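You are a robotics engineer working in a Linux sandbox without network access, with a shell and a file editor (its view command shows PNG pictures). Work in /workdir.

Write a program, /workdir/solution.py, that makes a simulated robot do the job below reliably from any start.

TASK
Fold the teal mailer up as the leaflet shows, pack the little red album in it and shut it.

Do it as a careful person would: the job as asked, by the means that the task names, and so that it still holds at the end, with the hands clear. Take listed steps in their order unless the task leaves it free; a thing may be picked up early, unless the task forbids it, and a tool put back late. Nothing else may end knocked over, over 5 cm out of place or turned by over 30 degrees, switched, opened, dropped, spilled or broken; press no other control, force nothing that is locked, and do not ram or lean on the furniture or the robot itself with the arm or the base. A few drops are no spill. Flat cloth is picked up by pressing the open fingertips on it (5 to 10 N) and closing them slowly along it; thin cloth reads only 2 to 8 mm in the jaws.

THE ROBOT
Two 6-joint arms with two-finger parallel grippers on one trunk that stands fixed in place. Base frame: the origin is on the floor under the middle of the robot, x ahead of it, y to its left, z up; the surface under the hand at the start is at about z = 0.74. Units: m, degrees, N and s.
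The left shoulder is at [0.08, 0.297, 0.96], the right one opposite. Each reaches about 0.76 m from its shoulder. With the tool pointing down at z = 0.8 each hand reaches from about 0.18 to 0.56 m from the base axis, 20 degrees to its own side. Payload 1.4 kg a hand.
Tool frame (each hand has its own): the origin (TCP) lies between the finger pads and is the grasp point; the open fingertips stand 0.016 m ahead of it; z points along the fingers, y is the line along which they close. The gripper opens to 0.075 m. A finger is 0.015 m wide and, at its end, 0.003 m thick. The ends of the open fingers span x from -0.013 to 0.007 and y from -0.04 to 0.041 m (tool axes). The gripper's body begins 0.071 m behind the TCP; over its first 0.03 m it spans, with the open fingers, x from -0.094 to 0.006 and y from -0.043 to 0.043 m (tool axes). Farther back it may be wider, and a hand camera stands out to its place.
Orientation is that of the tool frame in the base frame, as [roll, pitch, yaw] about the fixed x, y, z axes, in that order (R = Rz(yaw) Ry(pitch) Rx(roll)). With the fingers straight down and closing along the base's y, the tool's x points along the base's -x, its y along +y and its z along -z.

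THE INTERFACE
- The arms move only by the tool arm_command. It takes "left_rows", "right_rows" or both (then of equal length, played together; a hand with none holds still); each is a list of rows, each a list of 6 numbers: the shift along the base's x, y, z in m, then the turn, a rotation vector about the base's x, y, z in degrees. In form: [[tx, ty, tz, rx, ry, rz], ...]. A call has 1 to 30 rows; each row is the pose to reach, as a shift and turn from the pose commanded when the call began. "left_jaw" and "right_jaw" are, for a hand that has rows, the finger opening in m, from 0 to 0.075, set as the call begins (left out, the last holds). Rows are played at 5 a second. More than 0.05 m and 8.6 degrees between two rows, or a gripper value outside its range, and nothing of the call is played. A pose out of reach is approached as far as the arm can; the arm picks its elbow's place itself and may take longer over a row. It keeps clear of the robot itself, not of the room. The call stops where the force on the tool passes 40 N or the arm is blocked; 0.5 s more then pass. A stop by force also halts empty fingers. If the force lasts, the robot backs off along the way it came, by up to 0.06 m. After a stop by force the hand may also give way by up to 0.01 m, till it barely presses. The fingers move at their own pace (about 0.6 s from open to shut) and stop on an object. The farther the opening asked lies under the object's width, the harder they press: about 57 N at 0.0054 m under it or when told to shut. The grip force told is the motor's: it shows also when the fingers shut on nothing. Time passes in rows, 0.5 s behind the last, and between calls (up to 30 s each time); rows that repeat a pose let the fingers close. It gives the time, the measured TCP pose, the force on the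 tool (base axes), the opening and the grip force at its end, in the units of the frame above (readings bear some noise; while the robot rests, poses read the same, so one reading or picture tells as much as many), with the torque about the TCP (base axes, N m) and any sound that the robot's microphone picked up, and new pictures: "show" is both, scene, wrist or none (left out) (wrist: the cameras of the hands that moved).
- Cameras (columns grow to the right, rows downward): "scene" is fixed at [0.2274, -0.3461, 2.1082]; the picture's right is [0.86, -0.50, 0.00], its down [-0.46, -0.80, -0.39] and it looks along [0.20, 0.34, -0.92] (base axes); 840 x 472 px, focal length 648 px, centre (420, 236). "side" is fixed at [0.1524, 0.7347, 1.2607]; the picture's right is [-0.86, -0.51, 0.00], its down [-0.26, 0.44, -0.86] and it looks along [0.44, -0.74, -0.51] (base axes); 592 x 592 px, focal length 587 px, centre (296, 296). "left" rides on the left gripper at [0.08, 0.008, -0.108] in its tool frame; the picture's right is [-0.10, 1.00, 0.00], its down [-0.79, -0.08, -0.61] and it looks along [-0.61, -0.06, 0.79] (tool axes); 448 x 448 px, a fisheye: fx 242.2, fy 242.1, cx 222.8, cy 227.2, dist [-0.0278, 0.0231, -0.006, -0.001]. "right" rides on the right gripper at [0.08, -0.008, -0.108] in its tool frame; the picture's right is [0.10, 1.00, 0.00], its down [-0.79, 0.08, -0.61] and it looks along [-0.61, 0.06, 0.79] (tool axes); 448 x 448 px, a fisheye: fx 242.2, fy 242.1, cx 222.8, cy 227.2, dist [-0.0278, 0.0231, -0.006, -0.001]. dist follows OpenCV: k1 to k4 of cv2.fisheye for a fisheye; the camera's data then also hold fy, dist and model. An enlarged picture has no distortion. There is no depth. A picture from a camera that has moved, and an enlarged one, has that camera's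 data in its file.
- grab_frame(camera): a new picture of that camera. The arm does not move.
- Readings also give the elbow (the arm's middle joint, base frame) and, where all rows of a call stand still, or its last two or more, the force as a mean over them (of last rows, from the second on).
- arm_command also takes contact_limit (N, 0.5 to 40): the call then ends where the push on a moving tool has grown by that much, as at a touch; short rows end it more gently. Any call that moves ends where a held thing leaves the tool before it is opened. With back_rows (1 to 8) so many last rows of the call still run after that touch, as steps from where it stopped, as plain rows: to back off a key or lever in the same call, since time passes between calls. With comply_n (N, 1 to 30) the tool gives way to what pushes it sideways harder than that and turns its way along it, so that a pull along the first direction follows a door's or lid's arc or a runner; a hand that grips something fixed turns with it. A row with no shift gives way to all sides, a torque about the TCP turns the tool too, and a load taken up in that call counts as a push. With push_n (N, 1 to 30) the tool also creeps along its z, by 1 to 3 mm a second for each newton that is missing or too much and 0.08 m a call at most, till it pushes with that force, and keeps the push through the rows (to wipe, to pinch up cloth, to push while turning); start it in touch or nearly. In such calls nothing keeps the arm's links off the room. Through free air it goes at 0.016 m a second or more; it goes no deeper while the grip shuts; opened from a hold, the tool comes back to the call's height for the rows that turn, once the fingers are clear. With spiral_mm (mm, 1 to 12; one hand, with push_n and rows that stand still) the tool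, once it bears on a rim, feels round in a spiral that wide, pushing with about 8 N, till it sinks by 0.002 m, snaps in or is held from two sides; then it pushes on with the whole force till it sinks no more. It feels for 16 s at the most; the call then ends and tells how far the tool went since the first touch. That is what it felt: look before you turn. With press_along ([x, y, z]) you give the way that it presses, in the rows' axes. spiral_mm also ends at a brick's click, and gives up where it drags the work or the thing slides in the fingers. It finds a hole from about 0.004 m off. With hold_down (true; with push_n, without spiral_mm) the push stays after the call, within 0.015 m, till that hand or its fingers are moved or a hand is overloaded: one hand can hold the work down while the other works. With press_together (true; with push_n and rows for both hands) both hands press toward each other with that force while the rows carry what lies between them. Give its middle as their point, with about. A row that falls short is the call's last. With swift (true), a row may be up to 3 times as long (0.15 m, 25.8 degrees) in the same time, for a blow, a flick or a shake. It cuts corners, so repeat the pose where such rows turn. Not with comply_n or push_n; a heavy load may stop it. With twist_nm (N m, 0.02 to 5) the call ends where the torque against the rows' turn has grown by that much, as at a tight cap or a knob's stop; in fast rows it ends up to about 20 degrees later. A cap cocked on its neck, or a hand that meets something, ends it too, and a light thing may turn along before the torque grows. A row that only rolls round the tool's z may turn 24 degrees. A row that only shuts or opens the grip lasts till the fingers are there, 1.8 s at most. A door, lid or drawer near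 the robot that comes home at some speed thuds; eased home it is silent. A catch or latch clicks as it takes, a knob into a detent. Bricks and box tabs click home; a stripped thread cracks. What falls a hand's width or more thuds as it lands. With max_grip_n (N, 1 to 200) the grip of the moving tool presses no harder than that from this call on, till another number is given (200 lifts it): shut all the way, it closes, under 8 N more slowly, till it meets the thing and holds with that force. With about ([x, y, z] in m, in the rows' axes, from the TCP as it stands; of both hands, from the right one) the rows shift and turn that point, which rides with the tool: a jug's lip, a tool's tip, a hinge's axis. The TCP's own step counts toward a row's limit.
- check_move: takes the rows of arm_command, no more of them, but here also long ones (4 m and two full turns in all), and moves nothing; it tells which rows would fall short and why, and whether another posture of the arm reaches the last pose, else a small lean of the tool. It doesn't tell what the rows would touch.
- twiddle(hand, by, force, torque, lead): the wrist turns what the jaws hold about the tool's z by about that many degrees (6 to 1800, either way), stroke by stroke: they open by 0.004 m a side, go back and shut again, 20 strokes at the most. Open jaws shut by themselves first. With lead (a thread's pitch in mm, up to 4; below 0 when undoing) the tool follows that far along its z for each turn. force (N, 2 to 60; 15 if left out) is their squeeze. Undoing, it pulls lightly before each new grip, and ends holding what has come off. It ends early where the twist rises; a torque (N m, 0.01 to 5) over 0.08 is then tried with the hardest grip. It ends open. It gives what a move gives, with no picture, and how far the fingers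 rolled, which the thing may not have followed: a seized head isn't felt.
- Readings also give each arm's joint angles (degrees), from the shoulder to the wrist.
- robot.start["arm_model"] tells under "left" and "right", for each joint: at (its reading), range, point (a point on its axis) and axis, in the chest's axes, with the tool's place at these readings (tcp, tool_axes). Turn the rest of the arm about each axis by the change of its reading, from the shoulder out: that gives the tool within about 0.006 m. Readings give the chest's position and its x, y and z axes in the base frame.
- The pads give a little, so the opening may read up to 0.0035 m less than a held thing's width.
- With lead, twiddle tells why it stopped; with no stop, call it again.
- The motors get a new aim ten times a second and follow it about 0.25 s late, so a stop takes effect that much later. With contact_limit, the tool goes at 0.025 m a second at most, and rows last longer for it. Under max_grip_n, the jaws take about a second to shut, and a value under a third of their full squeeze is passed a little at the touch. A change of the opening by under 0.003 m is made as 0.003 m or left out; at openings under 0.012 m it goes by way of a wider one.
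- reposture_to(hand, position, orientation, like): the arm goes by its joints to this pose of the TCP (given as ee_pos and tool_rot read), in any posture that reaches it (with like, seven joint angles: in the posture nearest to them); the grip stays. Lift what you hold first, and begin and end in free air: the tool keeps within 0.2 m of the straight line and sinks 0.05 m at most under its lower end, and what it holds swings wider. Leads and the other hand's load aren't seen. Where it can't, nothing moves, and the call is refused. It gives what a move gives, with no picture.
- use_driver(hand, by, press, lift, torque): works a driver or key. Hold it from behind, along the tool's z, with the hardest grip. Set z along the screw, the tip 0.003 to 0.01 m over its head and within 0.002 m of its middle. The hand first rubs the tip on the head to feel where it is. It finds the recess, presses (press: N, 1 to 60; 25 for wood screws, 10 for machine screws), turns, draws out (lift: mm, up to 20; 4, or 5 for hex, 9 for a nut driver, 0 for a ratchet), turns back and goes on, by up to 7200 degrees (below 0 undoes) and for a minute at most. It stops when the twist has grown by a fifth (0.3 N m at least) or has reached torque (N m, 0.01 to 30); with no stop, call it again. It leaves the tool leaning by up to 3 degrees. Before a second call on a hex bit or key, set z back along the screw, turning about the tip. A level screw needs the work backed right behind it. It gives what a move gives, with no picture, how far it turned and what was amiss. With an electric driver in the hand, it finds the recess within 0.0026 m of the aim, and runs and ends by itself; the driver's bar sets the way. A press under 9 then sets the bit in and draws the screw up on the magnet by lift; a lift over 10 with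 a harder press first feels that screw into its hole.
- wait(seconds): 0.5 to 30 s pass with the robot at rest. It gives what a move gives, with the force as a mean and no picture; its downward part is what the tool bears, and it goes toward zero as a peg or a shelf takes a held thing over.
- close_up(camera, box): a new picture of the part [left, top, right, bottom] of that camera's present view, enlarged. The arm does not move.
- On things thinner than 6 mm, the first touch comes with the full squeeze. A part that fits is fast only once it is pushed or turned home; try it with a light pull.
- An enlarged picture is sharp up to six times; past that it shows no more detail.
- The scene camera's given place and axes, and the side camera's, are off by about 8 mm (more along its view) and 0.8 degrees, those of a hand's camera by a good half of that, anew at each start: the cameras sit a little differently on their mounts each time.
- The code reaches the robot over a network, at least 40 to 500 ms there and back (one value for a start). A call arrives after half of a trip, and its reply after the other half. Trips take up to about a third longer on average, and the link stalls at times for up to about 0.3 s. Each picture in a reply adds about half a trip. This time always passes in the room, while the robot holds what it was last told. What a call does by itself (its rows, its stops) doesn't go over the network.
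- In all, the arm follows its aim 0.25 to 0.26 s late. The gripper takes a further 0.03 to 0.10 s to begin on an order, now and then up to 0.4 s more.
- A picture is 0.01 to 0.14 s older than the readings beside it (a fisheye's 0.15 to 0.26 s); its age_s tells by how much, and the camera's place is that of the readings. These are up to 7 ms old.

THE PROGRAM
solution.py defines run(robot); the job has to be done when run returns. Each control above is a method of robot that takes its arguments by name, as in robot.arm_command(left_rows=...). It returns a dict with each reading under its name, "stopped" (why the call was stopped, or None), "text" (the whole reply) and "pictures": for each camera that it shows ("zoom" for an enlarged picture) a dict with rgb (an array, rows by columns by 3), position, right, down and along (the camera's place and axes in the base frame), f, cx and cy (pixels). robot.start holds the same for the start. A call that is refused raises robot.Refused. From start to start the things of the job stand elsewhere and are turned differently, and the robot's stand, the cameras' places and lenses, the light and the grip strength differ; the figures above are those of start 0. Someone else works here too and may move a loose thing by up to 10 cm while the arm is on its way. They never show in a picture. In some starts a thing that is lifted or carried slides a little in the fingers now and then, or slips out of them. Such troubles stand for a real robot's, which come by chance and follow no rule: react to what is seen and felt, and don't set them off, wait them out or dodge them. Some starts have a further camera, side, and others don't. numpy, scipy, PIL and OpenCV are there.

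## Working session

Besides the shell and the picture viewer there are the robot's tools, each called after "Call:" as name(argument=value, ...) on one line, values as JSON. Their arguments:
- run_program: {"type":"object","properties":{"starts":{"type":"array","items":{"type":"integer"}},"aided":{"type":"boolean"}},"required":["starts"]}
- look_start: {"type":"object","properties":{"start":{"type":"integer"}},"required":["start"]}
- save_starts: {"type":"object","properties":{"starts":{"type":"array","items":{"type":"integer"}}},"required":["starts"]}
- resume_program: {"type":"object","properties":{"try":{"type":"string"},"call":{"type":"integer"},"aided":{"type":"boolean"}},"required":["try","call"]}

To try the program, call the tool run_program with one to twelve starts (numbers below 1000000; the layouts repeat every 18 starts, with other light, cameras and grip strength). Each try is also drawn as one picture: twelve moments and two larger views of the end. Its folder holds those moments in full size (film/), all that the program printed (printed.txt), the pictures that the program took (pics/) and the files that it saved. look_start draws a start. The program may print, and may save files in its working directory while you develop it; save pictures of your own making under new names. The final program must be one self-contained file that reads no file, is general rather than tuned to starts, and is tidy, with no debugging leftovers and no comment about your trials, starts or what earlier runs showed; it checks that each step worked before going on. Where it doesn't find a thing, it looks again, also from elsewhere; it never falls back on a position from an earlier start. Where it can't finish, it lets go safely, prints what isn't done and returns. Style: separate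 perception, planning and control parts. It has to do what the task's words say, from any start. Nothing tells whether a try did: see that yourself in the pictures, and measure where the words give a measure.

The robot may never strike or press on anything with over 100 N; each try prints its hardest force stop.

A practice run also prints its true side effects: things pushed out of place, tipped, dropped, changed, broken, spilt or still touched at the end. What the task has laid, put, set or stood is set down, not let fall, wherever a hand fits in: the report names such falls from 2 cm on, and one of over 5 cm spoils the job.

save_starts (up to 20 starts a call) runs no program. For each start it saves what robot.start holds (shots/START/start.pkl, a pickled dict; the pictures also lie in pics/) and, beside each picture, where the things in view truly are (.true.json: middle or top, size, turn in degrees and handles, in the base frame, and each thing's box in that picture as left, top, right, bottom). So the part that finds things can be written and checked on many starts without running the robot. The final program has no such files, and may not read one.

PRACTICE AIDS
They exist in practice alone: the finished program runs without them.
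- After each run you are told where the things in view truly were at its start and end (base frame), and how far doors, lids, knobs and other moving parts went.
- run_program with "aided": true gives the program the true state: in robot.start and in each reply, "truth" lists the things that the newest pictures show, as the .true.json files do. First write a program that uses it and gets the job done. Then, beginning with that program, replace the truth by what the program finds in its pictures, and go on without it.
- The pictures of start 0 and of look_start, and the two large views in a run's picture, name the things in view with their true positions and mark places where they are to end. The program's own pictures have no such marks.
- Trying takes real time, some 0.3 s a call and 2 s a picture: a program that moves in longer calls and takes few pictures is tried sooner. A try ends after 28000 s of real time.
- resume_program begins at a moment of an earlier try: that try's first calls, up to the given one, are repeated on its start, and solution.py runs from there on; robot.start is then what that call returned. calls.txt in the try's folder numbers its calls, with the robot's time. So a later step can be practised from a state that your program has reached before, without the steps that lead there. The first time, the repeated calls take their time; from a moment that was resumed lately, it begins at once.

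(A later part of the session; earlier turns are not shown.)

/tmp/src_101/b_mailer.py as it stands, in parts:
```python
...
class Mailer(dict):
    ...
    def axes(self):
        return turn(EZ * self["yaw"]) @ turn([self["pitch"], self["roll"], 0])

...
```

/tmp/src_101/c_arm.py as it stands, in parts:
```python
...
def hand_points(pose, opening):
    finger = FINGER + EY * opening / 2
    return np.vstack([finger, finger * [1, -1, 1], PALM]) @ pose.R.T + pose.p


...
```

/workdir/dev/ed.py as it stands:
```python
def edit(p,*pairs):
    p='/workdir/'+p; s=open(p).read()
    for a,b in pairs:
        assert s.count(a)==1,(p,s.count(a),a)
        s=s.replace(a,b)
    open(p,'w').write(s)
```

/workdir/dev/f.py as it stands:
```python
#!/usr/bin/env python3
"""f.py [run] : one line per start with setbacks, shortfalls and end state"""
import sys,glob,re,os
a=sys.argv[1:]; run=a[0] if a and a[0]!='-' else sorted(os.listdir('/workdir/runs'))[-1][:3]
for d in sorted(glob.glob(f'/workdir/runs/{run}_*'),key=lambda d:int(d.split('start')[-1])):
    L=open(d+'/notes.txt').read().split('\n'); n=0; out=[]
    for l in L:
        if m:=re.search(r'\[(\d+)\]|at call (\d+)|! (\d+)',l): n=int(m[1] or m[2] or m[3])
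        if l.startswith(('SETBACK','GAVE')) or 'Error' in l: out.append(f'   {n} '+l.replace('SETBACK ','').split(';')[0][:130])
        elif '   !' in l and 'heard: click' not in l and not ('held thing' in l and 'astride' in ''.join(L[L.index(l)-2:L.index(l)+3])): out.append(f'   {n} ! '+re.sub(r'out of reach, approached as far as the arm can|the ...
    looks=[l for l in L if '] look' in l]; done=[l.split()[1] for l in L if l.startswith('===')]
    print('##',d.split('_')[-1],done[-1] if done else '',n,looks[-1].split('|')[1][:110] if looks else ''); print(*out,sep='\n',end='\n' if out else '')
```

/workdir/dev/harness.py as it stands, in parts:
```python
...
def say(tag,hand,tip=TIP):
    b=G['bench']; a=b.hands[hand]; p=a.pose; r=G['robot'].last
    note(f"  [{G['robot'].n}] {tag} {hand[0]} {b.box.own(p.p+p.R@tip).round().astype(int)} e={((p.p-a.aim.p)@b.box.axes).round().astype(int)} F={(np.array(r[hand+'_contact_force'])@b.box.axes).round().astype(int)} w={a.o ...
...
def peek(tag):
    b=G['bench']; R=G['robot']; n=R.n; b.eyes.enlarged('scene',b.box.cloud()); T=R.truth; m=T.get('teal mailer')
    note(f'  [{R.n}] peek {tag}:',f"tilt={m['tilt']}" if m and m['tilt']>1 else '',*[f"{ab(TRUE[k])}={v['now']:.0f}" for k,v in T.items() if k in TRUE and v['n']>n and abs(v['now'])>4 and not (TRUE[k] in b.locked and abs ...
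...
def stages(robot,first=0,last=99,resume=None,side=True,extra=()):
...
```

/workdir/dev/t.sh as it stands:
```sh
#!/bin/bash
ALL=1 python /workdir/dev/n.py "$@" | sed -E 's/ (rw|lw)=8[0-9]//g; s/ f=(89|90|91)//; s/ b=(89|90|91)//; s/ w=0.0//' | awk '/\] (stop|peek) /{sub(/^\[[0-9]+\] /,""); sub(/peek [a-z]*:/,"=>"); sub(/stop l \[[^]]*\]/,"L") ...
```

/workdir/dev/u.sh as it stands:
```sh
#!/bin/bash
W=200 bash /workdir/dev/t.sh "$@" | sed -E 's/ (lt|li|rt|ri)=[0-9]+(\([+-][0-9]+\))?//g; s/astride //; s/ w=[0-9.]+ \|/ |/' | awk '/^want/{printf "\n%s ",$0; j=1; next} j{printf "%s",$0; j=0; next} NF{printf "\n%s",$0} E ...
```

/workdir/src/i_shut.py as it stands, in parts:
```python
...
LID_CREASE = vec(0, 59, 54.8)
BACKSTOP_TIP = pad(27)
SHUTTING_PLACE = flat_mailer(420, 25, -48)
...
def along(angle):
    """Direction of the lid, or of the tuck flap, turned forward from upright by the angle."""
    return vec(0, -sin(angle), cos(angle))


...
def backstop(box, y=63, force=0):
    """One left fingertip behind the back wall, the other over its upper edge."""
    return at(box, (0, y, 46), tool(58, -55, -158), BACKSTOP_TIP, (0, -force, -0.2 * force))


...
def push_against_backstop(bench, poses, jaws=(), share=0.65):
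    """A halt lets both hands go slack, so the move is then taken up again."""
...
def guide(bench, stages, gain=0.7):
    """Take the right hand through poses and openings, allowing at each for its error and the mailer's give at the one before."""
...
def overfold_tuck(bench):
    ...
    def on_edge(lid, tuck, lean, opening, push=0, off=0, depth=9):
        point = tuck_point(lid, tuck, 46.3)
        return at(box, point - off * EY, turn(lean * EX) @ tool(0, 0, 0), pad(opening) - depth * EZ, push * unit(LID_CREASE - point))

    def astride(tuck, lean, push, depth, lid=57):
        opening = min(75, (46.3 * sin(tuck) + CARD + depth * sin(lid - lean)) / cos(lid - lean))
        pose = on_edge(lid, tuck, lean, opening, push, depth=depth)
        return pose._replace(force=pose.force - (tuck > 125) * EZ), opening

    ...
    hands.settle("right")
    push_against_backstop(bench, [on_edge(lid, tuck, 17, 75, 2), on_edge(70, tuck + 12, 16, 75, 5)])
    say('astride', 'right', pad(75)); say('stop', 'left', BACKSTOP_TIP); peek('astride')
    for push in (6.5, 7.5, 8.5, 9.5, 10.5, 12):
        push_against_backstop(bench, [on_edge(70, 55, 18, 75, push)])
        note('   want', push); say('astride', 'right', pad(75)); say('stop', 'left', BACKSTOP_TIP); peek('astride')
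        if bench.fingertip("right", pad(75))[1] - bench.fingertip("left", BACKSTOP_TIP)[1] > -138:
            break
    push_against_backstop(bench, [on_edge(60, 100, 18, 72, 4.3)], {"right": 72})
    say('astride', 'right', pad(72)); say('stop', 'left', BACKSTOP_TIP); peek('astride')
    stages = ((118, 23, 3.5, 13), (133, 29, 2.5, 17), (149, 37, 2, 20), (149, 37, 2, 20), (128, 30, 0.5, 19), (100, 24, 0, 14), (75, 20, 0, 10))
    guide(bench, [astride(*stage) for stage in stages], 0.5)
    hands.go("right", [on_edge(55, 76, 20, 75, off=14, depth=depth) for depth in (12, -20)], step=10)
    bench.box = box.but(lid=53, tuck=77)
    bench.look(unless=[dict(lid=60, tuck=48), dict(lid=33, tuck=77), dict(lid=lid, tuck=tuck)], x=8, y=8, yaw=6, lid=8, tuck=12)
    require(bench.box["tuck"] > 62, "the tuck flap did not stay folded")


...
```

```bash
cd /workdir; bash dev/u.sh
```

```text
## start7
[552] [422 21] -49 n566 b1 | t=27 l=75(-3)
[555] r [-2 -90 69] e=[-2 0 -2] F=[0 -8 0] | L e=[-1 -2 -6] F=[0 4 0] w=27.3 | => tilt=2 t=41 l=71
want 6.5 [557] r [-3 -83 60] e=[-3 1 1] F=[0 -5 2] | L e=[0 -2 -6] F=[0 7 -1] w=27.6 | => tilt=2 t=56 l=71
want 7.5 [559] r [-2 -77 61] e=[-2 6 3] F=[0 -6 1] | L e=[0 -2 -5] F=[1 7 0] w=27.3 | => tilt=2 t=67 l=67
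want 8.5 [561] r [-3 -53 67] e=[-3 27 11] F=[0 -4 0] | L e=[-1 -5 -3] F=[0 5 0] w=27.3 | => t=103 l=55
[563] r [-2 -37 65] e=[-2 14 7] F=[0 -6 1] | L e=[-1 -5 -1] F=[2 5 -1] w=27.3 | => t=123 l=51
want [-1. 9. -1.] [565] r [-1 -32 58] e=[-1 4 -1] F=[0 1 0] | L e=[-1 -5 -1] F=[3 5 0] w=27.3 | => t=122 l=50
want [-1. 3. 1.] [567] r [-1 -23 57] e=[-1 2 0] F=[0 0 0] | L e=[-1 -5 0] F=[-1 1 -1] w=27.0 | => t=127 l=48
want [-0. 6. 6.] [569] r [0 -4 65] e=[-1 6 6] F=[-1 1 0] | L e=[0 -6 1] F=[0 1 0] w=27.0 | => t=134 l=38
want [-0. 7. 6.] [571] r [0 -3 65] e=[-1 9 9] F=[0 3 0] | L e=[0 -6 1] F=[1 1 0] w=27.0 | => t=134 l=38
want [-1. 5. 3.] [573] r [-1 -22 56] e=[-2 12 8] F=[0 -1 2] | L e=[0 -5 2] F=[1 1 -1] w=27.0 | => t=76 l=39
want [0. -4. -3.] [575] r [0 -58 58] e=[-1 6 4] F=[1 1 -2] | L e=[0 -5 2] F=[0 1 -2] w=27.0 | => t=76 l=39
want [1. -2. -3.] [577] r [1 -74 73] e=[0 6 3] F=[0 1 -2] | L e=[0 -5 2] F=[1 0 -1] w=27.0 | => t=76 l=39
[583] [399 -2] -48 n534 b2 | t=70 l=39(+4)
=== overfold_tuck 583
[595] [403 1] -49 n582 b2 | t=68 l=37(+4)
[598] flap r [1 -41 90] e=[0 2 1] F=[1 -4 1] | L e=[0 -2 2] F=[0 1 1] w=27.3 | => t=117 l=53
want [1. 1. 1.] [600] r [1 -44 83] e=[1 0 1] F=[0 -1 3] | L e=[-1 -1 1] F=[-2 0 1] w=27.3 | => t=116 l=56
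want [1. 1. 2.] [602] r [2 -46 77] e=[2 0 2] F=[0 -2 5] | L e=[0 -1 1] F=[-2 -1 0] w=27.3 | => t=116 l=60
want [1. 1. 1.] [604] r [1 -48 69] e=[2 1 2] F=[1 -2 4] | L e=[0 -1 1] F=[-4 -1 2] w=27.3 | => t=115 l=66
want [1. 0. 0.] [606] r [1 -50 62] e=[3 1 3] F=[1 -2 4] | L e=[0 -1 1] F=[-1 1 1] w=27.3 | => t=113 l=70
want [1. 1. 1.] [608] r [1 -52 58] e=[3 1 4] F=[1 -3 4] | L e=[0 -1 1] F=[-1 1 1] w=27.3 | => t=112 l=74
want [0. 1. 0.] [610] r [1 -52 56] e=[4 2 4] F=[1 -2 4] | L e=[0 -2 1] F=[0 1 1] w=27.3 | => t=111 l=75
[612] open r [1 -74 62] e=[-1 1 1] F=[-1 -3 1] | => t=100 l=74
[618] [400 0] -50 n594 b1 | dxy=[2 -1] t=100(+12) l=74
=== enter_tuck 618
[627] [399 -1] -50 n455 b14 | t=100(+12) l=74
[628] press r [0 -40 50] e=[0 -4 -6] F=[1 0 9] | => t=88 l=91
[636] [398 1] -50 n416 b12 | t=88 l=91(-3)
=== press_lid 636
```

```bash
cd /workdir; python - <<'E'
import sys; sys.path.insert(0,'/workdir/dev')
from t6 import *
box=SHUTTING_PLACE; p=backstop(box)
print('axes',(box.axes.T@p.R).T.round(2).tolist())
for t in (pad(27),pad(-27),pad(-27)-10*EZ,pad(-27)-20*EZ,vec(-8,-13.5,16),vec(5,-13.5,16),vec(-16,-13.5,6),vec(6,-13.5,6)): 
    q=box.own(p.p+p.R@t); print(t,q,'off lid57',round((q-LID_CREASE)@along(57-90),1),'s',round((q-LID_CREASE)@along(57),1))
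for l in (57,50):
  P=box.own(hand_points(p,27)); d=(P-LID_CREASE)@along(l-90); s=(P-LID_CREASE)@along(l); k=np.where(s>0,d,99).argmin(); print(l,P[k],d[k],s[k])
E
```

```text
axes [[-0.87, -0.46, -0.19], [-0.11, 0.55, -0.83], [0.49, -0.69, -0.53]]
[-2. 14. 16.] [ 0. 63. 46.] off lid57 -5.2 s -8.1
[ -2. -14.  16.] [ 3. 48. 68.] off lid57 5.4 s 16.5
[ -2. -14.   6.] [-2. 55. 74.] off lid57 13.6 s 13.6
[ -2. -14.  -4.] [-7. 62. 79.] off lid57 21.8 s 10.6
[ -8. -14.  16.] [ 8. 51. 69.] off lid57 7.9 s 14.8
[  5. -14.  16.] [-3. 45. 67.] off lid57 2.5 s 18.5
[-16. -14.   6.] [10. 62. 76.] off lid57 19.4 s 9.6
[  6. -14.   6.] [-9. 51. 72.] off lid57 10.3 s 15.8
57 [-3. 45. 67.] 2.5139117806230735 18.483275444916696
50 [-3. 45. 67.] 0.24262882097473287 18.651872690661612
```

```bash
cd /workdir; python - <<'E'
import sys; sys.path.insert(0,'/workdir/dev')
from ed import edit
edit('src/i_shut.py',
("""    push_against_backstop(bench, [on_edge(60, 100, 18, 72, 4.3)], {"right": 72})
""","""    push_against_backstop(bench, [on_edge(60, 100, 17, 70, 3)], {"right": 70})
"""),
("""    stages = ((118, 23, 3.5, 13), (133, 29, 2.5, 17), (149, 37, 2, 20), (149, 37, 2, 20), (128, 30, 0.5, 19), (100, 24, 0, 14), (75, 20, 0, 10))
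""","""    stages = ((122, 21, 2.5, 9), (138, 29, 1.5, 10), (138, 29, 1.5, 10), (105, 22, 0, 11), (72, 20, 0, 9))
"""))
E
```

```text
(no output)
```

Call:
resume_program(try="106_start7", call=545, aided=true)

```text
start 7: the program ran to its end; ended at 953 s after 82 calls; force stops 0; side effects: none; picture: runs/109_start7/film.png
truly, at the start (base frame, m): teal mailer middle [0.348, 0.14, 0.741], turned -110.0 degrees; little red album middle [0.427, -0.145, 0.751], turned -20.0 degrees; teal mailer inside top [0.352, 0.139, 0.743], turned -110.0 degrees; teal mailer left front ear middle [0.309, 0.278, 0.741], turned to -0.0 degrees (shut 90.0, open 0.0); teal mailer left outer wall middle [0.39, 0.253, 0.741], turned to -0.0 degrees (shut 90.0, open 0.0); teal mailer front wall middle [0.268, 0.17, 0.741], turned to 0.0 degrees (shut 90.0, open 0.0); teal mailer left wall top middle [0.4, 0.281, 0.741], turned to 0.0 degrees (shut 90.0, open 0.0); teal mailer left inner wall middle [0.41, 0.309, 0.741], turned to 0.0 degrees (shut 90.0, open 0.0); teal mailer left back ear middle [0.467, 0.22, 0.741], turned to 0.0 degrees (shut 90.0, open 0.0); teal mailer back wall middle [0.429, 0.111, 0.741], turned to -0.0 degrees (shut 90.0, open 0.0); teal mailer right front ear middle [0.23, 0.06, 0.741], turned to -0.0 degrees (shut 90.0, open 0.0); teal mailer right outer wall middle [0.307, 0.028, 0.741], turned to -0.0 degrees (shut 90.0, open 0.0); teal mailer left lid wing middle [0.544, 0.177, 0.741], turned to 0.0 degrees (shut 90.0, open 0.0); teal mailer right wall top middle [0.297, 0.0, 0.741], turned to 0.0 degrees (shut 90.0, open 0.0); teal mailer right back ear middle [0.388, 0.003, 0.741], turned to 0.0 degrees (shut 90.0, open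 0.0); teal mailer lid middle [0.508, 0.082, 0.741], turned to -0.0 degrees (shut 90.0, open 0.0)
truly, at the end (base frame, m): teal mailer middle [0.402, 0.005, 0.741], turned -49.0 degrees; teal mailer inside top [0.405, 0.008, 0.743], turned -49.0 degrees; teal mailer left wall top middle [0.342, 0.073, 0.795], turned to 83.3 degrees (shut 90.0, open 0.0); teal mailer left outer wall middle [0.34, 0.076, 0.768], turned to 89.5 degrees (shut 90.0, open 0.0); teal mailer left inner wall middle [0.345, 0.07, 0.769], turned to 95.8 degrees (shut 90.0, open 0.0); teal mailer left lid wing middle [0.347, 0.067, 0.773], turned to 88.8 degrees (shut 90.0, open 0.0); teal mailer right front ear middle [0.436, -0.084, 0.767], turned to 89.5 degrees (shut 90.0, open 0.0); teal mailer front wall middle [0.357, -0.034, 0.768], turned to 89.6 degrees (shut 90.0, open 0.0); teal mailer tuck flap middle [0.36, -0.032, 0.767], turned to 88.1 degrees (shut 90.0, open 0.0); teal mailer right wall top middle [0.461, -0.062, 0.794], turned to 90.9 degrees (shut 90.0, open 0.0); teal mailer right outer wall middle [0.463, -0.065, 0.768], turned to 89.5 degrees (shut 90.0, open 0.0); teal mailer right lid wing middle [0.456, -0.057, 0.773], turned to 88.8 degrees (shut 90.0, open 0.0); teal mailer right inner wall middle [0.459, -0.06, 0.768], turned to 88.4 degrees (shut 90.0, open 0.0); teal mailer back wall middle [0.446, 0.044, 0.768], turned to 90.9 degrees (shut 90.0, open 0.0); teal mailer lid middle [0.402, 0.006, 0.792], turned to 91.4 degrees (shut 90.0, open 0.0)
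truly, parts that move: teal mailer left front ear turns from 90 (shut) to 0 (open) degrees: -0 at the start, -0 to -0 on the way, -0 at the end; teal mailer left outer wall turns from 90 (shut) to 0 (open) degrees: -0 at the start, -0 to 89.5 on the way, 89.5 at the end; teal mailer front wall turns from 90 (shut) to 0 (open) degrees: 0 at the start, 0 to 90.9 on the way, 89.6 at the end; teal mailer left wall top turns from 90 (shut) to 0 (open) degrees: 0 at the start, 0 to 83.4 on the way, 83.3 at the end; teal mailer left inner wall turns from 90 (shut) to 0 (open) degrees: 0 at the start, 0 to 95.8 on the way, 95.8 at the end; teal mailer left back ear turns from 90 (shut) to 0 (open) degrees: 0 at the start, 0 to 89.5 on the way, 89.5 at the end; teal mailer back wall turns from 90 (shut) to 0 (open) degrees: -0 at the start, -0 to 91.4 on the way, 90.9 at the end; teal mailer right front ear turns from 90 (shut) to 0 (open) degrees: -0 at the start, -0 to 89.5 on the way, 89.5 at the end
```

```bash
cd /workdir; bash dev/u.sh
```

```text
## start7
[552] [422 21] -49 n573 b1 | t=27 l=74(-3)
[555] r [-3 -90 68] e=[-2 0 -2] F=[0 -8 0] | L e=[0 -2 -6] F=[2 6 -1] w=27.3 | => tilt=2 t=41 l=71
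want 6.5 [557] r [-3 -83 60] e=[-3 1 1] F=[-2 -6 1] | L e=[0 -2 -6] F=[1 8 -1] w=27.6 | => tilt=3 t=57 l=71
want 7.5 [559] r [-3 -76 60] e=[-2 7 2] F=[0 -6 1] | L e=[0 -2 -5] F=[1 7 0] w=27.3 | => tilt=3 t=70 l=67
[561] r [-2 -50 60] e=[-2 3 1] F=[0 -6 1] | L e=[0 -1 -3] F=[2 6 -1] w=27.3 | => t=107 l=58
want [-2. 0. 0.] [563] r [-2 -35 62] e=[-2 -1 0] F=[-1 1 0] | L e=[0 -1 -2] F=[1 4 0] w=27.3 | => t=122 l=54
want [-1. 1. -0.] [565] r [-1 -20 63] e=[-1 0 0] F=[-1 1 1] | L e=[0 -1 -1] F=[1 3 0] w=27.3 | => t=138 l=52
want [-1. 2. -0.] [567] r [-1 -20 63] e=[-2 1 -1] F=[-1 1 0] | L e=[0 -1 -1] F=[1 3 -1] w=27.3 | => t=138 l=52
want [-0. 3. -1.] [569] r [0 -46 61] e=[-2 3 -2] F=[0 -2 1] | L e=[0 -2 -1] F=[-1 0 -1] w=27.0 | => t=103 l=51
want [3. 1. 0.] [571] r [2 -72 79] e=[1 1 -1] F=[1 2 -2] | L e=[-1 -2 0] F=[0 -1 0] w=27.0 | => t=78 l=48
[577] [412 8] -49 n643 b1 | t=72 l=48(+4)
=== overfold_tuck 577
[584] [413 10] -49 n606 b1 | t=72 l=48(+3)
[589] flap r [-1 -42 88] e=[-1 0 0] F=[-1 -6 1] | L e=[0 -4 -2] F=[1 2 0] w=27.0 | => t=120 l=54
want [0. 2. -0.] [591] r [0 -44 82] e=[0 -1 0] F=[0 -2 5] | L e=[0 -3 -2] F=[0 1 -1] w=27.3 | => t=118 l=56
want [0. 3. 2.] [593] r [0 -45 77] e=[0 1 2] F=[0 -2 4] | L e=[0 -3 -2] F=[1 1 -1] w=27.3 | => t=118 l=59
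want [0. 3. 4.] [595] r [0 -46 72] e=[0 4 5] F=[0 -2 3] | L e=[0 -3 -2] F=[1 2 -1] w=27.3 | => t=119 l=63
want [1. 2. 3.] [597] r [1 -49 65] e=[1 5 6] F=[1 -1 5] | L e=[0 -3 -2] F=[2 3 -1] w=27.3 | => t=117 l=68
want [0. 2. 3.] [599] r [0 -51 59] e=[1 6 8] F=[0 -2 5] | L e=[0 -3 -2] F=[1 3 -1] w=27.3 | => t=115 l=72
want [0. 1. 0.] [601] r [0 -52 56] e=[1 7 8] F=[0 -2 4] | L e=[0 -3 -2] F=[2 3 -1] w=27.3 | => t=114 l=75
[603] open r [-3 -70 63] e=[-3 3 3] F=[-1 -2 0] | => t=102 l=72
[609] [411 7] -49 n543 b1 | t=101(+8) l=72
=== enter_tuck 609
[618] [411 6] -49 n473 b14 | t=101(+8) l=72
[619] press r [0 -39 51] e=[0 -3 -5] F=[1 0 8] | => t=88 l=91
[627] [409 8] -49 n423 b12 | t=88 l=91
=== press_lid 627
```

```bash
cd /workdir; python - <<'E'
import sys; sys.path.insert(0,'/workdir/dev')
from ed import edit
edit('src/i_shut.py',
("""    stages = ((122, 21, 2.5, 9), (138, 29, 1.5, 10), (138, 29, 1.5, 10), (105, 22, 0, 11), (72, 20, 0, 9))
    guide(bench, [astride(*stage) for stage in stages], 0.5)
    hands.go("right", [on_edge(55, 76, 20, 75, off=14, depth=depth) for depth in (12, -20)], step=10)
    bench.box = box.but(lid=53, tuck=77)
""","""    stages = ((57, 122, 21, 2.5, 9), (56, 140, 29, 1.5, 11), (56, 140, 29, 1.5, 11), (52, 112, 20, 0.5, 17))
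    guide(bench, [astride(*stage) for stage in stages], 0.5)
    push_against_backstop(bench, [on_edge(51, 85, 20, 75, depth=16), on_edge(50, 72, 20, 75, off=6, depth=14)], {"right": 75})
    say('astride', 'right', pad(75)); say('stop', 'left', BACKSTOP_TIP); peek('astride')
    hands.go("right", on_edge(50, 72, 20, 75, off=10, depth=-20), step=10)
    bench.box = box.but(lid=50, tuck=76)
"""),
("def astride(tuck, lean, push, depth, lid=57):","def astride(lid, tuck, lean, push, depth):"))
E
cat > solution.py <<'E'
import sys; sys.path.insert(0,'/workdir/dev')
from harness import *
def run(robot): stages(robot)
E
```

```text
(no output)
```

Call:
run_program(starts=[11,13,15,2,8,12], aided=true)

```text
start 11: the program ran to its end; ended at 1070 s after 590 calls; force stops 0; side effects: none; picture: runs/110_start11/film.png
truly, at the start (base frame, m): teal mailer middle [0.435, 0.196, 0.741], turned -66.0 degrees; little red album middle [0.438, -0.213, 0.751], turned -110.0 degrees; teal mailer inside top [0.439, 0.197, 0.743], turned -66.0 degrees; teal mailer left outer wall middle [0.386, 0.305, 0.741], turned to -0.0 degrees (shut 90.0, open 0.0); teal mailer left wall top middle [0.374, 0.332, 0.741], turned to 0.0 degrees (shut 90.0, open 0.0); teal mailer left front ear middle [0.311, 0.266, 0.741], turned to -0.0 degrees (shut 90.0, open 0.0); teal mailer left inner wall middle [0.361, 0.359, 0.741], turned to 0.0 degrees (shut 90.0, open 0.0); teal mailer left back ear middle [0.464, 0.336, 0.741], turned to 0.0 degrees (shut 90.0, open 0.0); teal mailer front wall middle [0.358, 0.161, 0.741], turned to 0.0 degrees (shut 90.0, open 0.0); teal mailer back wall middle [0.513, 0.231, 0.741], turned to -0.0 degrees (shut 90.0, open 0.0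); teal mailer right front ear middle [0.407, 0.055, 0.741], turned to -0.0 degrees (shut 90.0, open 0.0); teal mailer left lid wing middle [0.549, 0.359, 0.741], turned to 0.0 degrees (shut 90.0, open 0.0); teal mailer lid middle [0.59, 0.266, 0.741], turned to -0.0 degrees (shut 90.0, open 0.0); teal mailer right outer wall middle [0.485, 0.086, 0.741], turned to -0.0 degrees (shut 90.0, open 0.0); teal mailer right wall top middle [0.497, 0.059, 0.741], turned to 0.0 degrees (shut 90.0, open 0.0); teal mailer right inner wall middle [0.509, 0.033, 0.741], turned to 0.0 degrees (shut 90.0, open 0.0)
truly, at the end (base frame, m): teal mailer middle [0.436, 0.026, 0.741], turned -48.0 degrees; little red album middle [0.451, 0.015, 0.754], turned 41.0 degrees; teal mailer inside top [0.439, 0.028, 0.743], turned -48.0 degrees; teal mailer left wall top middle [0.376, 0.093, 0.795], turned to 84.8 degrees (shut 90.0, open 0.0); teal mailer left back ear middle [0.4, 0.114, 0.766], turned to 89.5 degrees (shut 90.0, open 0.0); teal mailer left outer wall middle [0.373, 0.095, 0.768], turned to 89.5 degrees (shut 90.0, open 0.0); teal mailer left inner wall middle [0.378, 0.09, 0.769], turned to 94.4 degrees (shut 90.0, open 0.0); teal mailer left lid wing middle [0.381, 0.087, 0.773], turned to 88.8 degrees (shut 90.0, open 0.0); teal mailer left front ear middle [0.351, 0.07, 0.767], turned to 89.5 degrees (shut 90.0, open 0.0); teal mailer right front ear middle [0.472, -0.064, 0.767], turned to 89.5 degrees (shut 90.0, open 0.0); teal mailer back wall middle [0.48, 0.065, 0.768], turned to 90.9 degrees (shut 90.0, open 0.0); teal mailer lid middle [0.437, 0.026, 0.792], turned to 91.4 degrees (shut 90.0, open 0.0); teal mailer front wall middle [0.392, -0.014, 0.768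], turned to 89.5 degrees (shut 90.0, open 0.0); teal mailer tuck flap middle [0.394, -0.012, 0.767], turned to 88.1 degrees (shut 90.0, open 0.0); teal mailer right wall top middle [0.497, -0.041, 0.795], turned to 90.2 degrees (shut 90.0, open 0.0)
truly, parts that move: teal mailer left outer wall turns from 90 (shut) to 0 (open) degrees: -0 at the start, -0.1 to 90.5 on the way, 89.5 at the end; teal mailer left wall top turns from 90 (shut) to 0 (open) degrees: 0 at the start, 0 to 98.6 on the way, 84.8 at the end; teal mailer left front ear turns from 90 (shut) to 0 (open) degrees: -0 at the start, -10.3 to 146.4 on the way, 89.5 at the end; teal mailer left inner wall turns from 90 (shut) to 0 (open) degrees: 0 at the start, -1.5 to 112 on the way, 94.4 at the end; teal mailer left back ear turns from 90 (shut) to 0 (open) degrees: 0 at the start, -10.4 to 157.1 on the way, 89.5 at the end; teal mailer front wall turns from 90 (shut) to 0 (open) degrees: 0 at the start, 0 to 139.6 on the way, 89.5 at the end; teal mailer back wall turns from 90 (shut) to 0 (open) degrees: -0 at the start, -0 to 92.3 on the way, 90.9 at the end; teal mailer right front ear turns from 90 (shut) to 0 (open) degrees: -0 at the start, -10.3 to 140.3 on the way, 89.5 at the end

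start 13: the program ran to its end; ended at 902 s after 621 calls; force stops 0; side effects: none; picture: runs/110_start13/film.png
truly, at the start (base frame, m): teal mailer middle [0.361, 0.214, 0.741], turned -78.0 degrees; little red album middle [0.497, -0.177, 0.751], turned -78.0 degrees; teal mailer inside top [0.365, 0.214, 0.743], turned -78.0 degrees; teal mailer front wall middle [0.278, 0.196, 0.741], turned to 0.0 degrees (shut 90.0, open 0.0); teal mailer left outer wall middle [0.336, 0.331, 0.741], turned to -0.0 degrees (shut 90.0, open 0.0); teal mailer left front ear middle [0.254, 0.309, 0.741], turned to -0.0 degrees (shut 90.0, open 0.0); teal mailer left wall top middle [0.33, 0.36, 0.741], turned to 0.0 degrees (shut 90.0, open 0.0); teal mailer back wall middle [0.445, 0.232, 0.741], turned to -0.0 degrees (shut 90.0, open 0.0); teal mailer left back ear middle [0.419, 0.345, 0.741], turned to 0.0 degrees (shut 90.0, open 0.0); teal mailer left inner wall middle [0.323, 0.389, 0.741], turned to 0.0 degrees (shut 90.0, open 0.0); teal mailer right front ear middle [0.303, 0.083, 0.741], turned to -0.0 degrees (shut 90.0, open 0.0); teal mailer right outer wall middle [0.386, 0.096, 0.741], turned to -0.0 degrees (shut 90.0, open 0.0); teal mailer right wall top middle [0.393, 0.067, 0.741], turned to 0.0 degrees (shut 90.0, open 0.0); teal mailer right back ear middle [0.468, 0.118, 0.741], turned to 0.0 degrees (shut 90.0, open 0.0); teal mailer lid middle [0.527, 0.249, 0.741], turned to -0.0 degrees (shut 90.0, open 0.0); teal mailer right inner wall middle [0.399, 0.038, 0.741], turned to 0.0 degrees (shut 90.0, open 0.0)
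truly, at the end (base frame, m): teal mailer middle [0.434, 0.031, 0.741], turned -50.0 degrees; little red album middle [0.445, 0.028, 0.754], turned 42.0 degrees; teal mailer inside top [0.437, 0.034, 0.743], turned -50.0 degrees; teal mailer left wall top middle [0.377, 0.1, 0.795], turned to 83.1 degrees (shut 90.0, open 0.0); teal mailer left back ear middle [0.402, 0.121, 0.766], turned to 89.5 degrees (shut 90.0, open 0.0); teal mailer left outer wall middle [0.374, 0.103, 0.768], turned to 89.5 degrees (shut 90.0, open 0.0); teal mailer left inner wall middle [0.379, 0.097, 0.769], turned to 96.1 degrees (shut 90.0, open 0.0); teal mailer left lid wing middle [0.382, 0.094, 0.773], turned to 88.8 degrees (shut 90.0, open 0.0); teal mailer left front ear middle [0.351, 0.079, 0.767], turned to 89.5 degrees (shut 90.0, open 0.0); teal mailer right front ear middle [0.466, -0.06, 0.767], turned to 89.5 degrees (shut 90.0, open 0.0); teal mailer back wall middle [0.479, 0.068, 0.768], turned to 90.9 degrees (shut 90.0, open 0.0); teal mailer lid middle [0.435, 0.031, 0.792], turned to 91.4 degrees (shut 90.0, open 0.0); teal mailer front wall middle [0.389, -0.007, 0.768], turned to 89.6 degrees (shut 90.0, open 0.0); teal mailer tuck flap middle [0.391, -0.005, 0.767], turned to 88.0 degrees (shut 90.0, open 0.0); teal mailer right wall top middle [0.492, -0.038, 0.794], turned to 91.8 degrees (shut 90.0, open 0.0)
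truly, parts that move: teal mailer front wall turns from 90 (shut) to 0 (open) degrees: 0 at the start, 0 to 139.5 on the way, 89.6 at the end; teal mailer left outer wall turns from 90 (shut) to 0 (open) degrees: -0 at the start, -0.1 to 90.5 on the way, 89.5 at the end; teal mailer left front ear turns from 90 (shut) to 0 (open) degrees: -0 at the start, -10.1 to 140.5 on the way, 89.5 at the end; teal mailer left wall top turns from 90 (shut) to 0 (open) degrees: 0 at the start, 0 to 92.5 on the way, 83.1 at the end; teal mailer back wall turns from 90 (shut) to 0 (open) degrees: -0 at the start, -0 to 92.3 on the way, 90.9 at the end; teal mailer left back ear turns from 90 (shut) to 0 (open) degrees: 0 at the start, -9.5 to 154.1 on the way, 89.5 at the end; teal mailer left inner wall turns from 90 (shut) to 0 (open) degrees: 0 at the start, -0.3 to 111.8 on the way, 96.1 at the end; teal mailer right front ear turns from 90 (shut) to 0 (open) degrees: -0 at the start, -10.1 to 127.7 on the way, 89.5 at the end

start 15: the program ran to its end; ended at 1080 s after 648 calls; force stops 0; side effects: none; picture: runs/110_start15/film.png
truly, at the start (base frame, m): teal mailer middle [0.268, 0.124, 0.741], turned -29.0 degrees; little red album middle [0.551, -0.06, 0.751], turned 160.0 degrees; teal mailer inside top [0.27, 0.128, 0.743], turned -29.0 degrees; teal mailer back wall middle [0.309, 0.2, 0.741], turned to -0.0 degrees (shut 90.0, open 0.0); teal mailer lid middle [0.349, 0.273, 0.741], turned to -0.0 degrees (shut 90.0, open 0.0); teal mailer right lid wing middle [0.439, 0.226, 0.741], turned to 0.0 degrees (shut 90.0, open 0.0); teal mailer left lid wing middle [0.261, 0.323, 0.741], turned to 0.0 degrees (shut 90.0, open 0.0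); teal mailer right back ear middle [0.41, 0.143, 0.741], turned to 0.0 degrees (shut 90.0, open 0.0); teal mailer left back ear middle [0.207, 0.254, 0.741], turned to 0.0 degrees (shut 90.0, open 0.0); teal mailer tuck flap middle [0.388, 0.343, 0.741], turned to -0.0 degrees (shut 90.0, open 0.0); teal mailer right outer wall middle [0.373, 0.067, 0.741], turned to -0.0 degrees (shut 90.0, open 0.0); teal mailer left outer wall middle [0.163, 0.182, 0.741], turned to -0.0 degrees (shut 90.0, open 0.0); teal mailer right wall top middle [0.4, 0.053, 0.741], turned to 0.0 degrees (shut 90.0, open 0.0); teal mailer left wall top middle [0.137, 0.196, 0.741], turned to 0.0 degrees (shut 90.0, open 0.0); teal mailer front wall middle [0.227, 0.05, 0.741], turned to 0.0 degrees (shut 90.0, open 0.0); teal mailer right inner wall middle [0.425, 0.038, 0.741], turned to 0.0 degrees (shut 90.0, open 0.0)
truly, at the end (base frame, m): teal mailer middle [0.431, 0.032, 0.741], turned -47.0 degrees; little red album middle [0.451, 0.015, 0.754], turned -139.0 degrees; teal mailer inside top [0.434, 0.035, 0.743], turned -47.0 degrees; teal mailer left wall top middle [0.37, 0.098, 0.795], turned to 85.7 degrees (shut 90.0, open 0.0); teal mailer left back ear middle [0.394, 0.121, 0.766], turned to 89.5 degrees (shut 90.0, open 0.0); teal mailer left outer wall middle [0.367, 0.101, 0.768], turned to 89.5 degrees (shut 90.0, open 0.0); teal mailer left inner wall middle [0.372, 0.096, 0.769], turned to 93.5 degrees (shut 90.0, open 0.0); teal mailer left lid wing middle [0.375, 0.093, 0.773], turned to 88.8 degrees (shut 90.0, open 0.0); teal mailer left front ear middle [0.345, 0.076, 0.767], turned to 89.5 degrees (shut 90.0, open 0.0); mailer leaflet middle [0.61, 0.527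, 0.873], turned -46.0 degrees; teal mailer back wall middle [0.474, 0.072, 0.768], turned to 90.9 degrees (shut 90.0, open 0.0); teal mailer lid middle [0.432, 0.033, 0.792], turned to 91.5 degrees (shut 90.0, open 0.0); teal mailer right front ear middle [0.468, -0.056, 0.767], turned to 89.5 degrees (shut 90.0, open 0.0); teal mailer front wall middle [0.388, -0.008, 0.768], turned to 89.6 degrees (shut 90.0, open 0.0); teal mailer tuck flap middle [0.39, -0.006, 0.767], turned to 88.0 degrees (shut 90.0, open 0.0)
truly, parts that move: teal mailer back wall turns from 90 (shut) to 0 (open) degrees: -0 at the start, -0 to 92.3 on the way, 90.9 at the end; teal mailer lid turns from 90 (shut) to 0 (open) degrees: -0 at the start, -0 to 91.5 on the way, 91.5 at the end; teal mailer right lid wing turns from 90 (shut) to 0 (open) degrees: 0 at the start, -1.6 to 93.5 on the way, 88.8 at the end; teal mailer left lid wing turns from 90 (shut) to 0 (open) degrees: 0 at the start, -3.4 to 96.8 on the way, 88.8 at the end; teal mailer right back ear turns from 90 (shut) to 0 (open) degrees: 0 at the start, -1.1 to 144.6 on the way, 89.5 at the end; teal mailer left back ear turns from 90 (shut) to 0 (open) degrees: 0 at the start, -9.9 to 152.1 on the way, 89.5 at the end; teal mailer tuck flap turns from 90 (shut) to 0 (open) degrees: -0 at the start, -16.7 to 134.9 on the way, 88 at the end; teal mailer right outer wall turns from 90 (shut) to 0 (open) degrees: -0 at the start, -1 to 90.5 on the way, 89.5 at the end

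start 2: the program ran to its end; ended at 1137 s after 625 calls; force stops 0; side effects: none; picture: runs/110_start2/film.png
truly, at the start (base frame, m): teal mailer middle [0.348, 0.107, 0.741], turned -29.0 degrees; little red album middle [0.642, -0.091, 0.751], turned -81.0 degrees; teal mailer inside top [0.35, 0.111, 0.743], turned -29.0 degrees; teal mailer back wall middle [0.389, 0.182, 0.741], turned to -0.0 degrees (shut 90.0, open 0.0); teal mailer left back ear middle [0.286, 0.236, 0.741], turned to 0.0 degrees (shut 90.0, open 0.0); teal mailer left outer wall middle [0.243, 0.164, 0.741], turned to -0.0 degrees (shut 90.0, open 0.0); teal mailer left lid wing middle [0.341, 0.306, 0.741], turned to 0.0 degrees (shut 90.0, open 0.0); teal mailer lid middle [0.429, 0.256, 0.741], turned to -0.0 degrees (shut 90.0, open 0.0); teal mailer left wall top middle [0.216, 0.179, 0.741], turned to 0.0 degrees (shut 90.0, open 0.0); teal mailer left inner wall middle [0.191, 0.193, 0.741], turned to 0.0 degrees (shut 90.0, open 0.0); teal mailer right back ear middle [0.49, 0.126, 0.741], turned to 0.0 degrees (shut 90.0, open 0.0); teal mailer left front ear middle [0.206, 0.088, 0.741], turned to -0.0 degrees (shut 90.0, open 0.0); teal mailer front wall middle [0.307, 0.032, 0.741], turned to 0.0 degrees (shut 90.0, open 0.0); teal mailer tuck flap middle [0.467, 0.327, 0.741], turned to -0.0 degrees (shut 90.0, open 0.0); teal mailer right lid wing middle [0.519, 0.209, 0.741], turned to 0.0 degrees (shut 90.0, open 0.0); teal mailer right outer wall middle [0.453, 0.05, 0.741], turned to -0.0 degrees (shut 90.0, open 0.0)
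truly, at the end (base frame, m): teal mailer middle [0.432, 0.027, 0.741], turned -46.0 degrees; little red album middle [0.457, 0.015, 0.754], turned 45.0 degrees; teal mailer inside top [0.435, 0.03, 0.743], turned -46.0 degrees; teal mailer left wall top middle [0.369, 0.092, 0.795], turned to 86.8 degrees (shut 90.0, open 0.0); teal mailer left back ear middle [0.393, 0.115, 0.766], turned to 89.5 degrees (shut 90.0, open 0.0); teal mailer left outer wall middle [0.367, 0.095, 0.768], turned to 89.5 degrees (shut 90.0, open 0.0); teal mailer left inner wall middle [0.372, 0.09, 0.769], turned to 92.4 degrees (shut 90.0, open 0.0); teal mailer left lid wing middle [0.375, 0.087, 0.773], turned to 88.8 degrees (shut 90.0, open 0.0); teal mailer left front ear middle [0.345, 0.069, 0.767], turned to 89.5 degrees (shut 90.0, open 0.0); teal mailer right front ear middle [0.47, -0.061, 0.767], turned to 89.5 degrees (shut 90.0, open 0.0); teal mailer front wall middle [0.389, -0.014, 0.768], turned to 89.4 degrees (shut 90.0, open 0.0); teal mailer tuck flap middle [0.391, -0.012, 0.767], turned to 88.2 degrees (shut 90.0, open 0.0); teal mailer back wall middle [0.474, 0.068, 0.768], turned to 91.0 degrees (shut 90.0, open 0.0); teal mailer right wall top middle [0.494, -0.038, 0.795], turned to 89.9 degrees (shut 90.0, open 0.0); teal mailer lid middle [0.432, 0.028, 0.792], turned to 91.3 degrees (shut 90.0, open 0.0); teal mailer right outer wall middle [0.496, -0.04, 0.768], turned to 89.5 degrees (shut 90.0, open 0.0)
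truly, parts that move: teal mailer back wall turns from 90 (shut) to 0 (open) degrees: -0 at the start, -0.1 to 140.5 on the way, 91 at the end; teal mailer left back ear turns from 90 (shut) to 0 (open) degrees: 0 at the start, -9.4 to 151.3 on the way, 89.5 at the end; teal mailer left outer wall turns from 90 (shut) to 0 (open) degrees: -0 at the start, -0.1 to 90.5 on the way, 89.5 at the end; teal mailer left lid wing turns from 90 (shut) to 0 (open) degrees: 0 at the start, -3.5 to 94.4 on the way, 88.8 at the end; teal mailer lid turns from 90 (shut) to 0 (open) degrees: -0 at the start, -1 to 91.3 on the way, 91.3 at the end; teal mailer left wall top turns from 90 (shut) to 0 (open) degrees: 0 at the start, 0 to 97.8 on the way, 86.8 at the end; teal mailer left inner wall turns from 90 (shut) to 0 (open) degrees: 0 at the start, -0.7 to 112 on the way, 92.4 at the end; teal mailer right back ear turns from 90 (shut) to 0 (open) degrees: 0 at the start, -1 to 149.1 on the way, 89.5 at the end

start 8: the program ran to its end; ended at 1022 s after 648 calls; force stops 0; side effects: none; picture: runs/110_start8/film.png
truly, at the start (base frame, m): teal mailer middle [0.469, 0.113, 0.741], turned -73.0 degrees; little red album middle [0.653, -0.064, 0.751], turned -2.0 degrees; teal mailer inside top [0.473, 0.114, 0.743], turned -73.0 degrees; teal mailer left front ear middle [0.355, 0.2, 0.741], turned to -0.0 degrees (shut 90.0, open 0.0); teal mailer front wall middle [0.388, 0.088, 0.741], turned to 0.0 degrees (shut 90.0, open 0.0); teal mailer left outer wall middle [0.434, 0.228, 0.741], turned to -0.0 degrees (shut 90.0, open 0.0); teal mailer left wall top middle [0.426, 0.257, 0.741], turned to 0.0 degrees (shut 90.0, open 0.0); teal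 mailer left inner wall middle [0.417, 0.285, 0.741], turned to 0.0 degrees (shut 90.0, open 0.0); teal mailer right front ear middle [0.422, -0.022, 0.741], turned to -0.0 degrees (shut 90.0, open 0.0); teal mailer left back ear middle [0.516, 0.248, 0.741], turned to 0.0 degrees (shut 90.0, open 0.0); teal mailer back wall middle [0.551, 0.138, 0.741], turned to -0.0 degrees (shut 90.0, open 0.0); teal mailer right outer wall middle [0.504, -0.002, 0.741], turned to -0.0 degrees (shut 90.0, open 0.0); teal mailer right wall top middle [0.512, -0.03, 0.741], turned to 0.0 degrees (shut 90.0, open 0.0); teal mailer right inner wall middle [0.521, -0.058, 0.741], turned to 0.0 degrees (shut 90.0, open 0.0); teal mailer right back ear middle [0.583, 0.027, 0.741], turned to 0.0 degrees (shut 90.0, open 0.0); teal mailer left lid wing middle [0.604, 0.26, 0.741], turned to 0.0 degrees (shut 90.0, open 0.0)
truly, at the end (base frame, m): teal mailer middle [0.438, 0.04, 0.741], turned -51.0 degrees; little red album middle [0.459, 0.027, 0.754], turned 38.0 degrees; teal mailer inside top [0.441, 0.043, 0.743], turned -51.0 degrees; teal mailer left wall top middle [0.381, 0.11, 0.795], turned to 89.9 degrees (shut 90.0, open 0.0); teal mailer left back ear middle [0.407, 0.131, 0.766], turned to 89.5 degrees (shut 90.0, open 0.0); teal mailer left outer wall middle [0.379, 0.113, 0.768], turned to 89.5 degrees (shut 90.0, open 0.0); teal mailer left inner wall middle [0.384, 0.107, 0.768], turned to 89.3 degrees (shut 90.0, open 0.0); teal mailer left lid wing middle [0.386, 0.104, 0.773], turned to 88.8 degrees (shut 90.0, open 0.0); teal mailer left front ear middle [0.356, 0.089, 0.767], turned to 89.5 degrees (shut 90.0, open 0.0); teal mailer lid middle [0.439, 0.041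, 0.792], turned to 91.5 degrees (shut 90.0, open 0.0); teal mailer back wall middle [0.484, 0.078, 0.768], turned to 90.9 degrees (shut 90.0, open 0.0); teal mailer right front ear middle [0.47, -0.05, 0.767], turned to 89.5 degrees (shut 90.0, open 0.0); teal mailer tuck flap middle [0.395, 0.005, 0.767], turned to 88.0 degrees (shut 90.0, open 0.0); teal mailer front wall middle [0.392, 0.003, 0.768], turned to 89.6 degrees (shut 90.0, open 0.0)
truly, parts that move: teal mailer left front ear turns from 90 (shut) to 0 (open) degrees: -0 at the start, -9.7 to 142.3 on the way, 89.5 at the end; teal mailer front wall turns from 90 (shut) to 0 (open) degrees: 0 at the start, 0 to 139.3 on the way, 89.6 at the end; teal mailer left outer wall turns from 90 (shut) to 0 (open) degrees: -0 at the start, -0.1 to 90.5 on the way, 89.5 at the end; teal mailer left wall top turns from 90 (shut) to 0 (open) degrees: 0 at the start, 0 to 95 on the way, 89.9 at the end; teal mailer left inner wall turns from 90 (shut) to 0 (open) degrees: 0 at the start, -1.4 to 110.3 on the way, 89.3 at the end; teal mailer right front ear turns from 90 (shut) to 0 (open) degrees: -0 at the start, -9.7 to 136.6 on the way, 89.5 at the end; teal mailer left back ear turns from 90 (shut) to 0 (open) degrees: 0 at the start, -10.9 to 152.7 on the way, 89.5 at the end; teal mailer back wall turns from 90 (shut) to 0 (open) degrees: -0 at the start, -0 to 141.2 on the way, 90.9 at the end

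start 12: the program ran to its end; ended at 983 s after 641 calls; force stops 0; side effects: none; picture: runs/110_start12/film.png
truly, at the start (base frame, m): teal mailer middle [0.403, -0.002, 0.741], turned -78.0 degrees; little red album middle [0.63, -0.173, 0.751], turned -137.0 degrees; teal mailer inside top [0.407, -0.001, 0.743], turned -78.0 degrees; teal mailer left front ear middle [0.298, 0.094, 0.741], turned to -0.0 degrees (shut 90.0, open 0.0); teal mailer left wall top middle [0.373, 0.145, 0.741], turned to 0.0 degrees (shut 90.0, open 0.0); teal mailer left outer wall middle [0.379, 0.115, 0.741], turned to -0.0 degrees (shut 90.0, open 0.0); teal mailer left inner wall middle [0.367, 0.173, 0.741], turned to 0.0 degrees (shut 90.0, open 0.0); teal mailer right front ear middle [0.344, -0.133, 0.741], turned to -0.0 degrees (shut 90.0, open 0.0); teal mailer front wall middle [0.32, -0.019, 0.741], turned to 0.0 degrees (shut 90.0, open 0.0); teal mailer left back ear middle [0.463, 0.128, 0.741], turned to 0.0 degrees (shut 90.0, open 0.0); teal mailer right outer wall middle [0.428, -0.12, 0.741], turned to -0.0 degrees (shut 90.0, open 0.0); teal mailer right wall top middle [0.434, -0.149, 0.741], turned to 0.0 degrees (shut 90.0, open 0.0); teal mailer right inner wall middle [0.439, -0.178, 0.741], turned to 0.0 degrees (shut 90.0, open 0.0); teal mailer back wall middle [0.487, 0.015, 0.741], turned to -0.0 degrees (shut 90.0, open 0.0); teal mailer right back ear middle [0.509, -0.099, 0.741], turned to 0.0 degrees (shut 90.0, open 0.0); teal mailer left lid wing middle [0.55, 0.131, 0.741], turned to 0.0 degrees (shut 90.0, open 0.0)
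truly, at the end (base frame, m): teal mailer middle [0.422, 0.022, 0.741], turned -47.0 degrees; little red album middle [0.445, 0.01, 0.754], turned 43.0 degrees; teal mailer inside top [0.425, 0.025, 0.743], turned -47.0 degrees; teal mailer left wall top middle [0.361, 0.089, 0.795], turned to 86.3 degrees (shut 90.0, open 0.0); teal mailer left back ear middle [0.385, 0.11, 0.766], turned to 89.5 degrees (shut 90.0, open 0.0); teal mailer left outer wall middle [0.359, 0.091, 0.768], turned to 89.5 degrees (shut 90.0, open 0.0); teal mailer left inner wall middle [0.364, 0.086, 0.769], turned to 93.0 degrees (shut 90.0, open 0.0); teal mailer left lid wing middle [0.366, 0.083, 0.773], turned to 88.8 degrees (shut 90.0, open 0.0); teal mailer left front ear middle [0.337, 0.066, 0.767], turned to 89.5 degrees (shut 90.0, open 0.0); teal mailer right front ear middle [0.459, -0.067, 0.767], turned to 89.5 degrees (shut 90.0, open 0.0); teal mailer back wall middle [0.465, 0.062, 0.768], turned to 91.0 degrees (shut 90.0, open 0.0); teal mailer front wall middle [0.378, -0.018, 0.768], turned to 89.5 degrees (shut 90.0, open 0.0); teal mailer tuck flap middle [0.381, -0.016, 0.767], turned to 88.1 degrees (shut 90.0, open 0.0); teal mailer lid middle [0.423, 0.023, 0.792], turned to 91.3 degrees (shut 90.0, open 0.0); teal mailer right wall top middle [0.483, -0.044, 0.794], turned to 92.2 degrees (shut 90.0, open 0.0); teal mailer right outer wall middle [0.485, -0.047, 0.768], turned to 89.5 degrees (shut 90.0, open 0.0)
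truly, parts that move: teal mailer left front ear turns from 90 (shut) to 0 (open) degrees: -0 at the start, -12.8 to 141.6 on the way, 89.5 at the end; teal mailer left wall top turns from 90 (shut) to 0 (open) degrees: 0 at the start, 0 to 91.7 on the way, 86.3 at the end; teal mailer left outer wall turns from 90 (shut) to 0 (open) degrees: -0 at the start, -0.1 to 90.5 on the way, 89.5 at the end; teal mailer left inner wall turns from 90 (shut) to 0 (open) degrees: 0 at the start, -2.6 to 110.4 on the way, 93 at the end; teal mailer right front ear turns from 90 (shut) to 0 (open) degrees: -0 at the start, -12.8 to 140.1 on the way, 89.5 at the end; teal mailer front wall turns from 90 (shut) to 0 (open) degrees: 0 at the start, 0 to 140.7 on the way, 89.5 at the end; teal mailer left back ear turns from 90 (shut) to 0 (open) degrees: 0 at the start, -10.2 to 154.5 on the way, 89.5 at the end; teal mailer right outer wall turns from 90 (shut) to 0 (open) degrees: -0 at the start, -1.1 to 90.5 on the way, 89.5 at the end
```

```bash
cd /workdir; python dev/f.py
```

```text
## start2 press_lid 625  dxy=[-1  0] dyaw=-1 tilt=0 b=91 lw=89(+5) l=91 lt=87(+3) f=89(+6) t=88
## start8 press_lid 648  dxy=[1 1] dyaw=0 tilt=0 f=90 b=91 lw=89 l=92 t=88
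   435 ! right hand : row 11 (row 11: joint 6 at its end (1 is at the shoulder)
   435 pack_album the right hand fell short
## start11 press_lid 590  dxy=[-1  2] dyaw=-0 tilt=0 lt=85(+5) li=94(-4) f=90 b=91 lw=89 l=91(-3) t=88(+12)
## start12 press_lid 641  dxy=[-1  1] dyaw=-1 tilt=0 lt=86(+4) li=93(-3) f=90 b=91(-3) lw=89(-3) l=91 t=88
   370 ! stopped in row 2 (right hand): the held thing left the tool
   370 fold_right_wall stopped in row 2 (right hand): the held thing left the tool
## start13 press_lid 621  dxy=[0 1] dyaw=-1 tilt=0 f=90 lt=83(+7) b=91 li=96(-6) l=91(-4) lw=89 t=88(+12)
## start15 press_lid 648  dxy=[0 0] dyaw=-1 tilt=0 b=91 l=92(+9) lw=89(-3) t=88(+8) lt=86(+4) f=90 li=94(-4)
```

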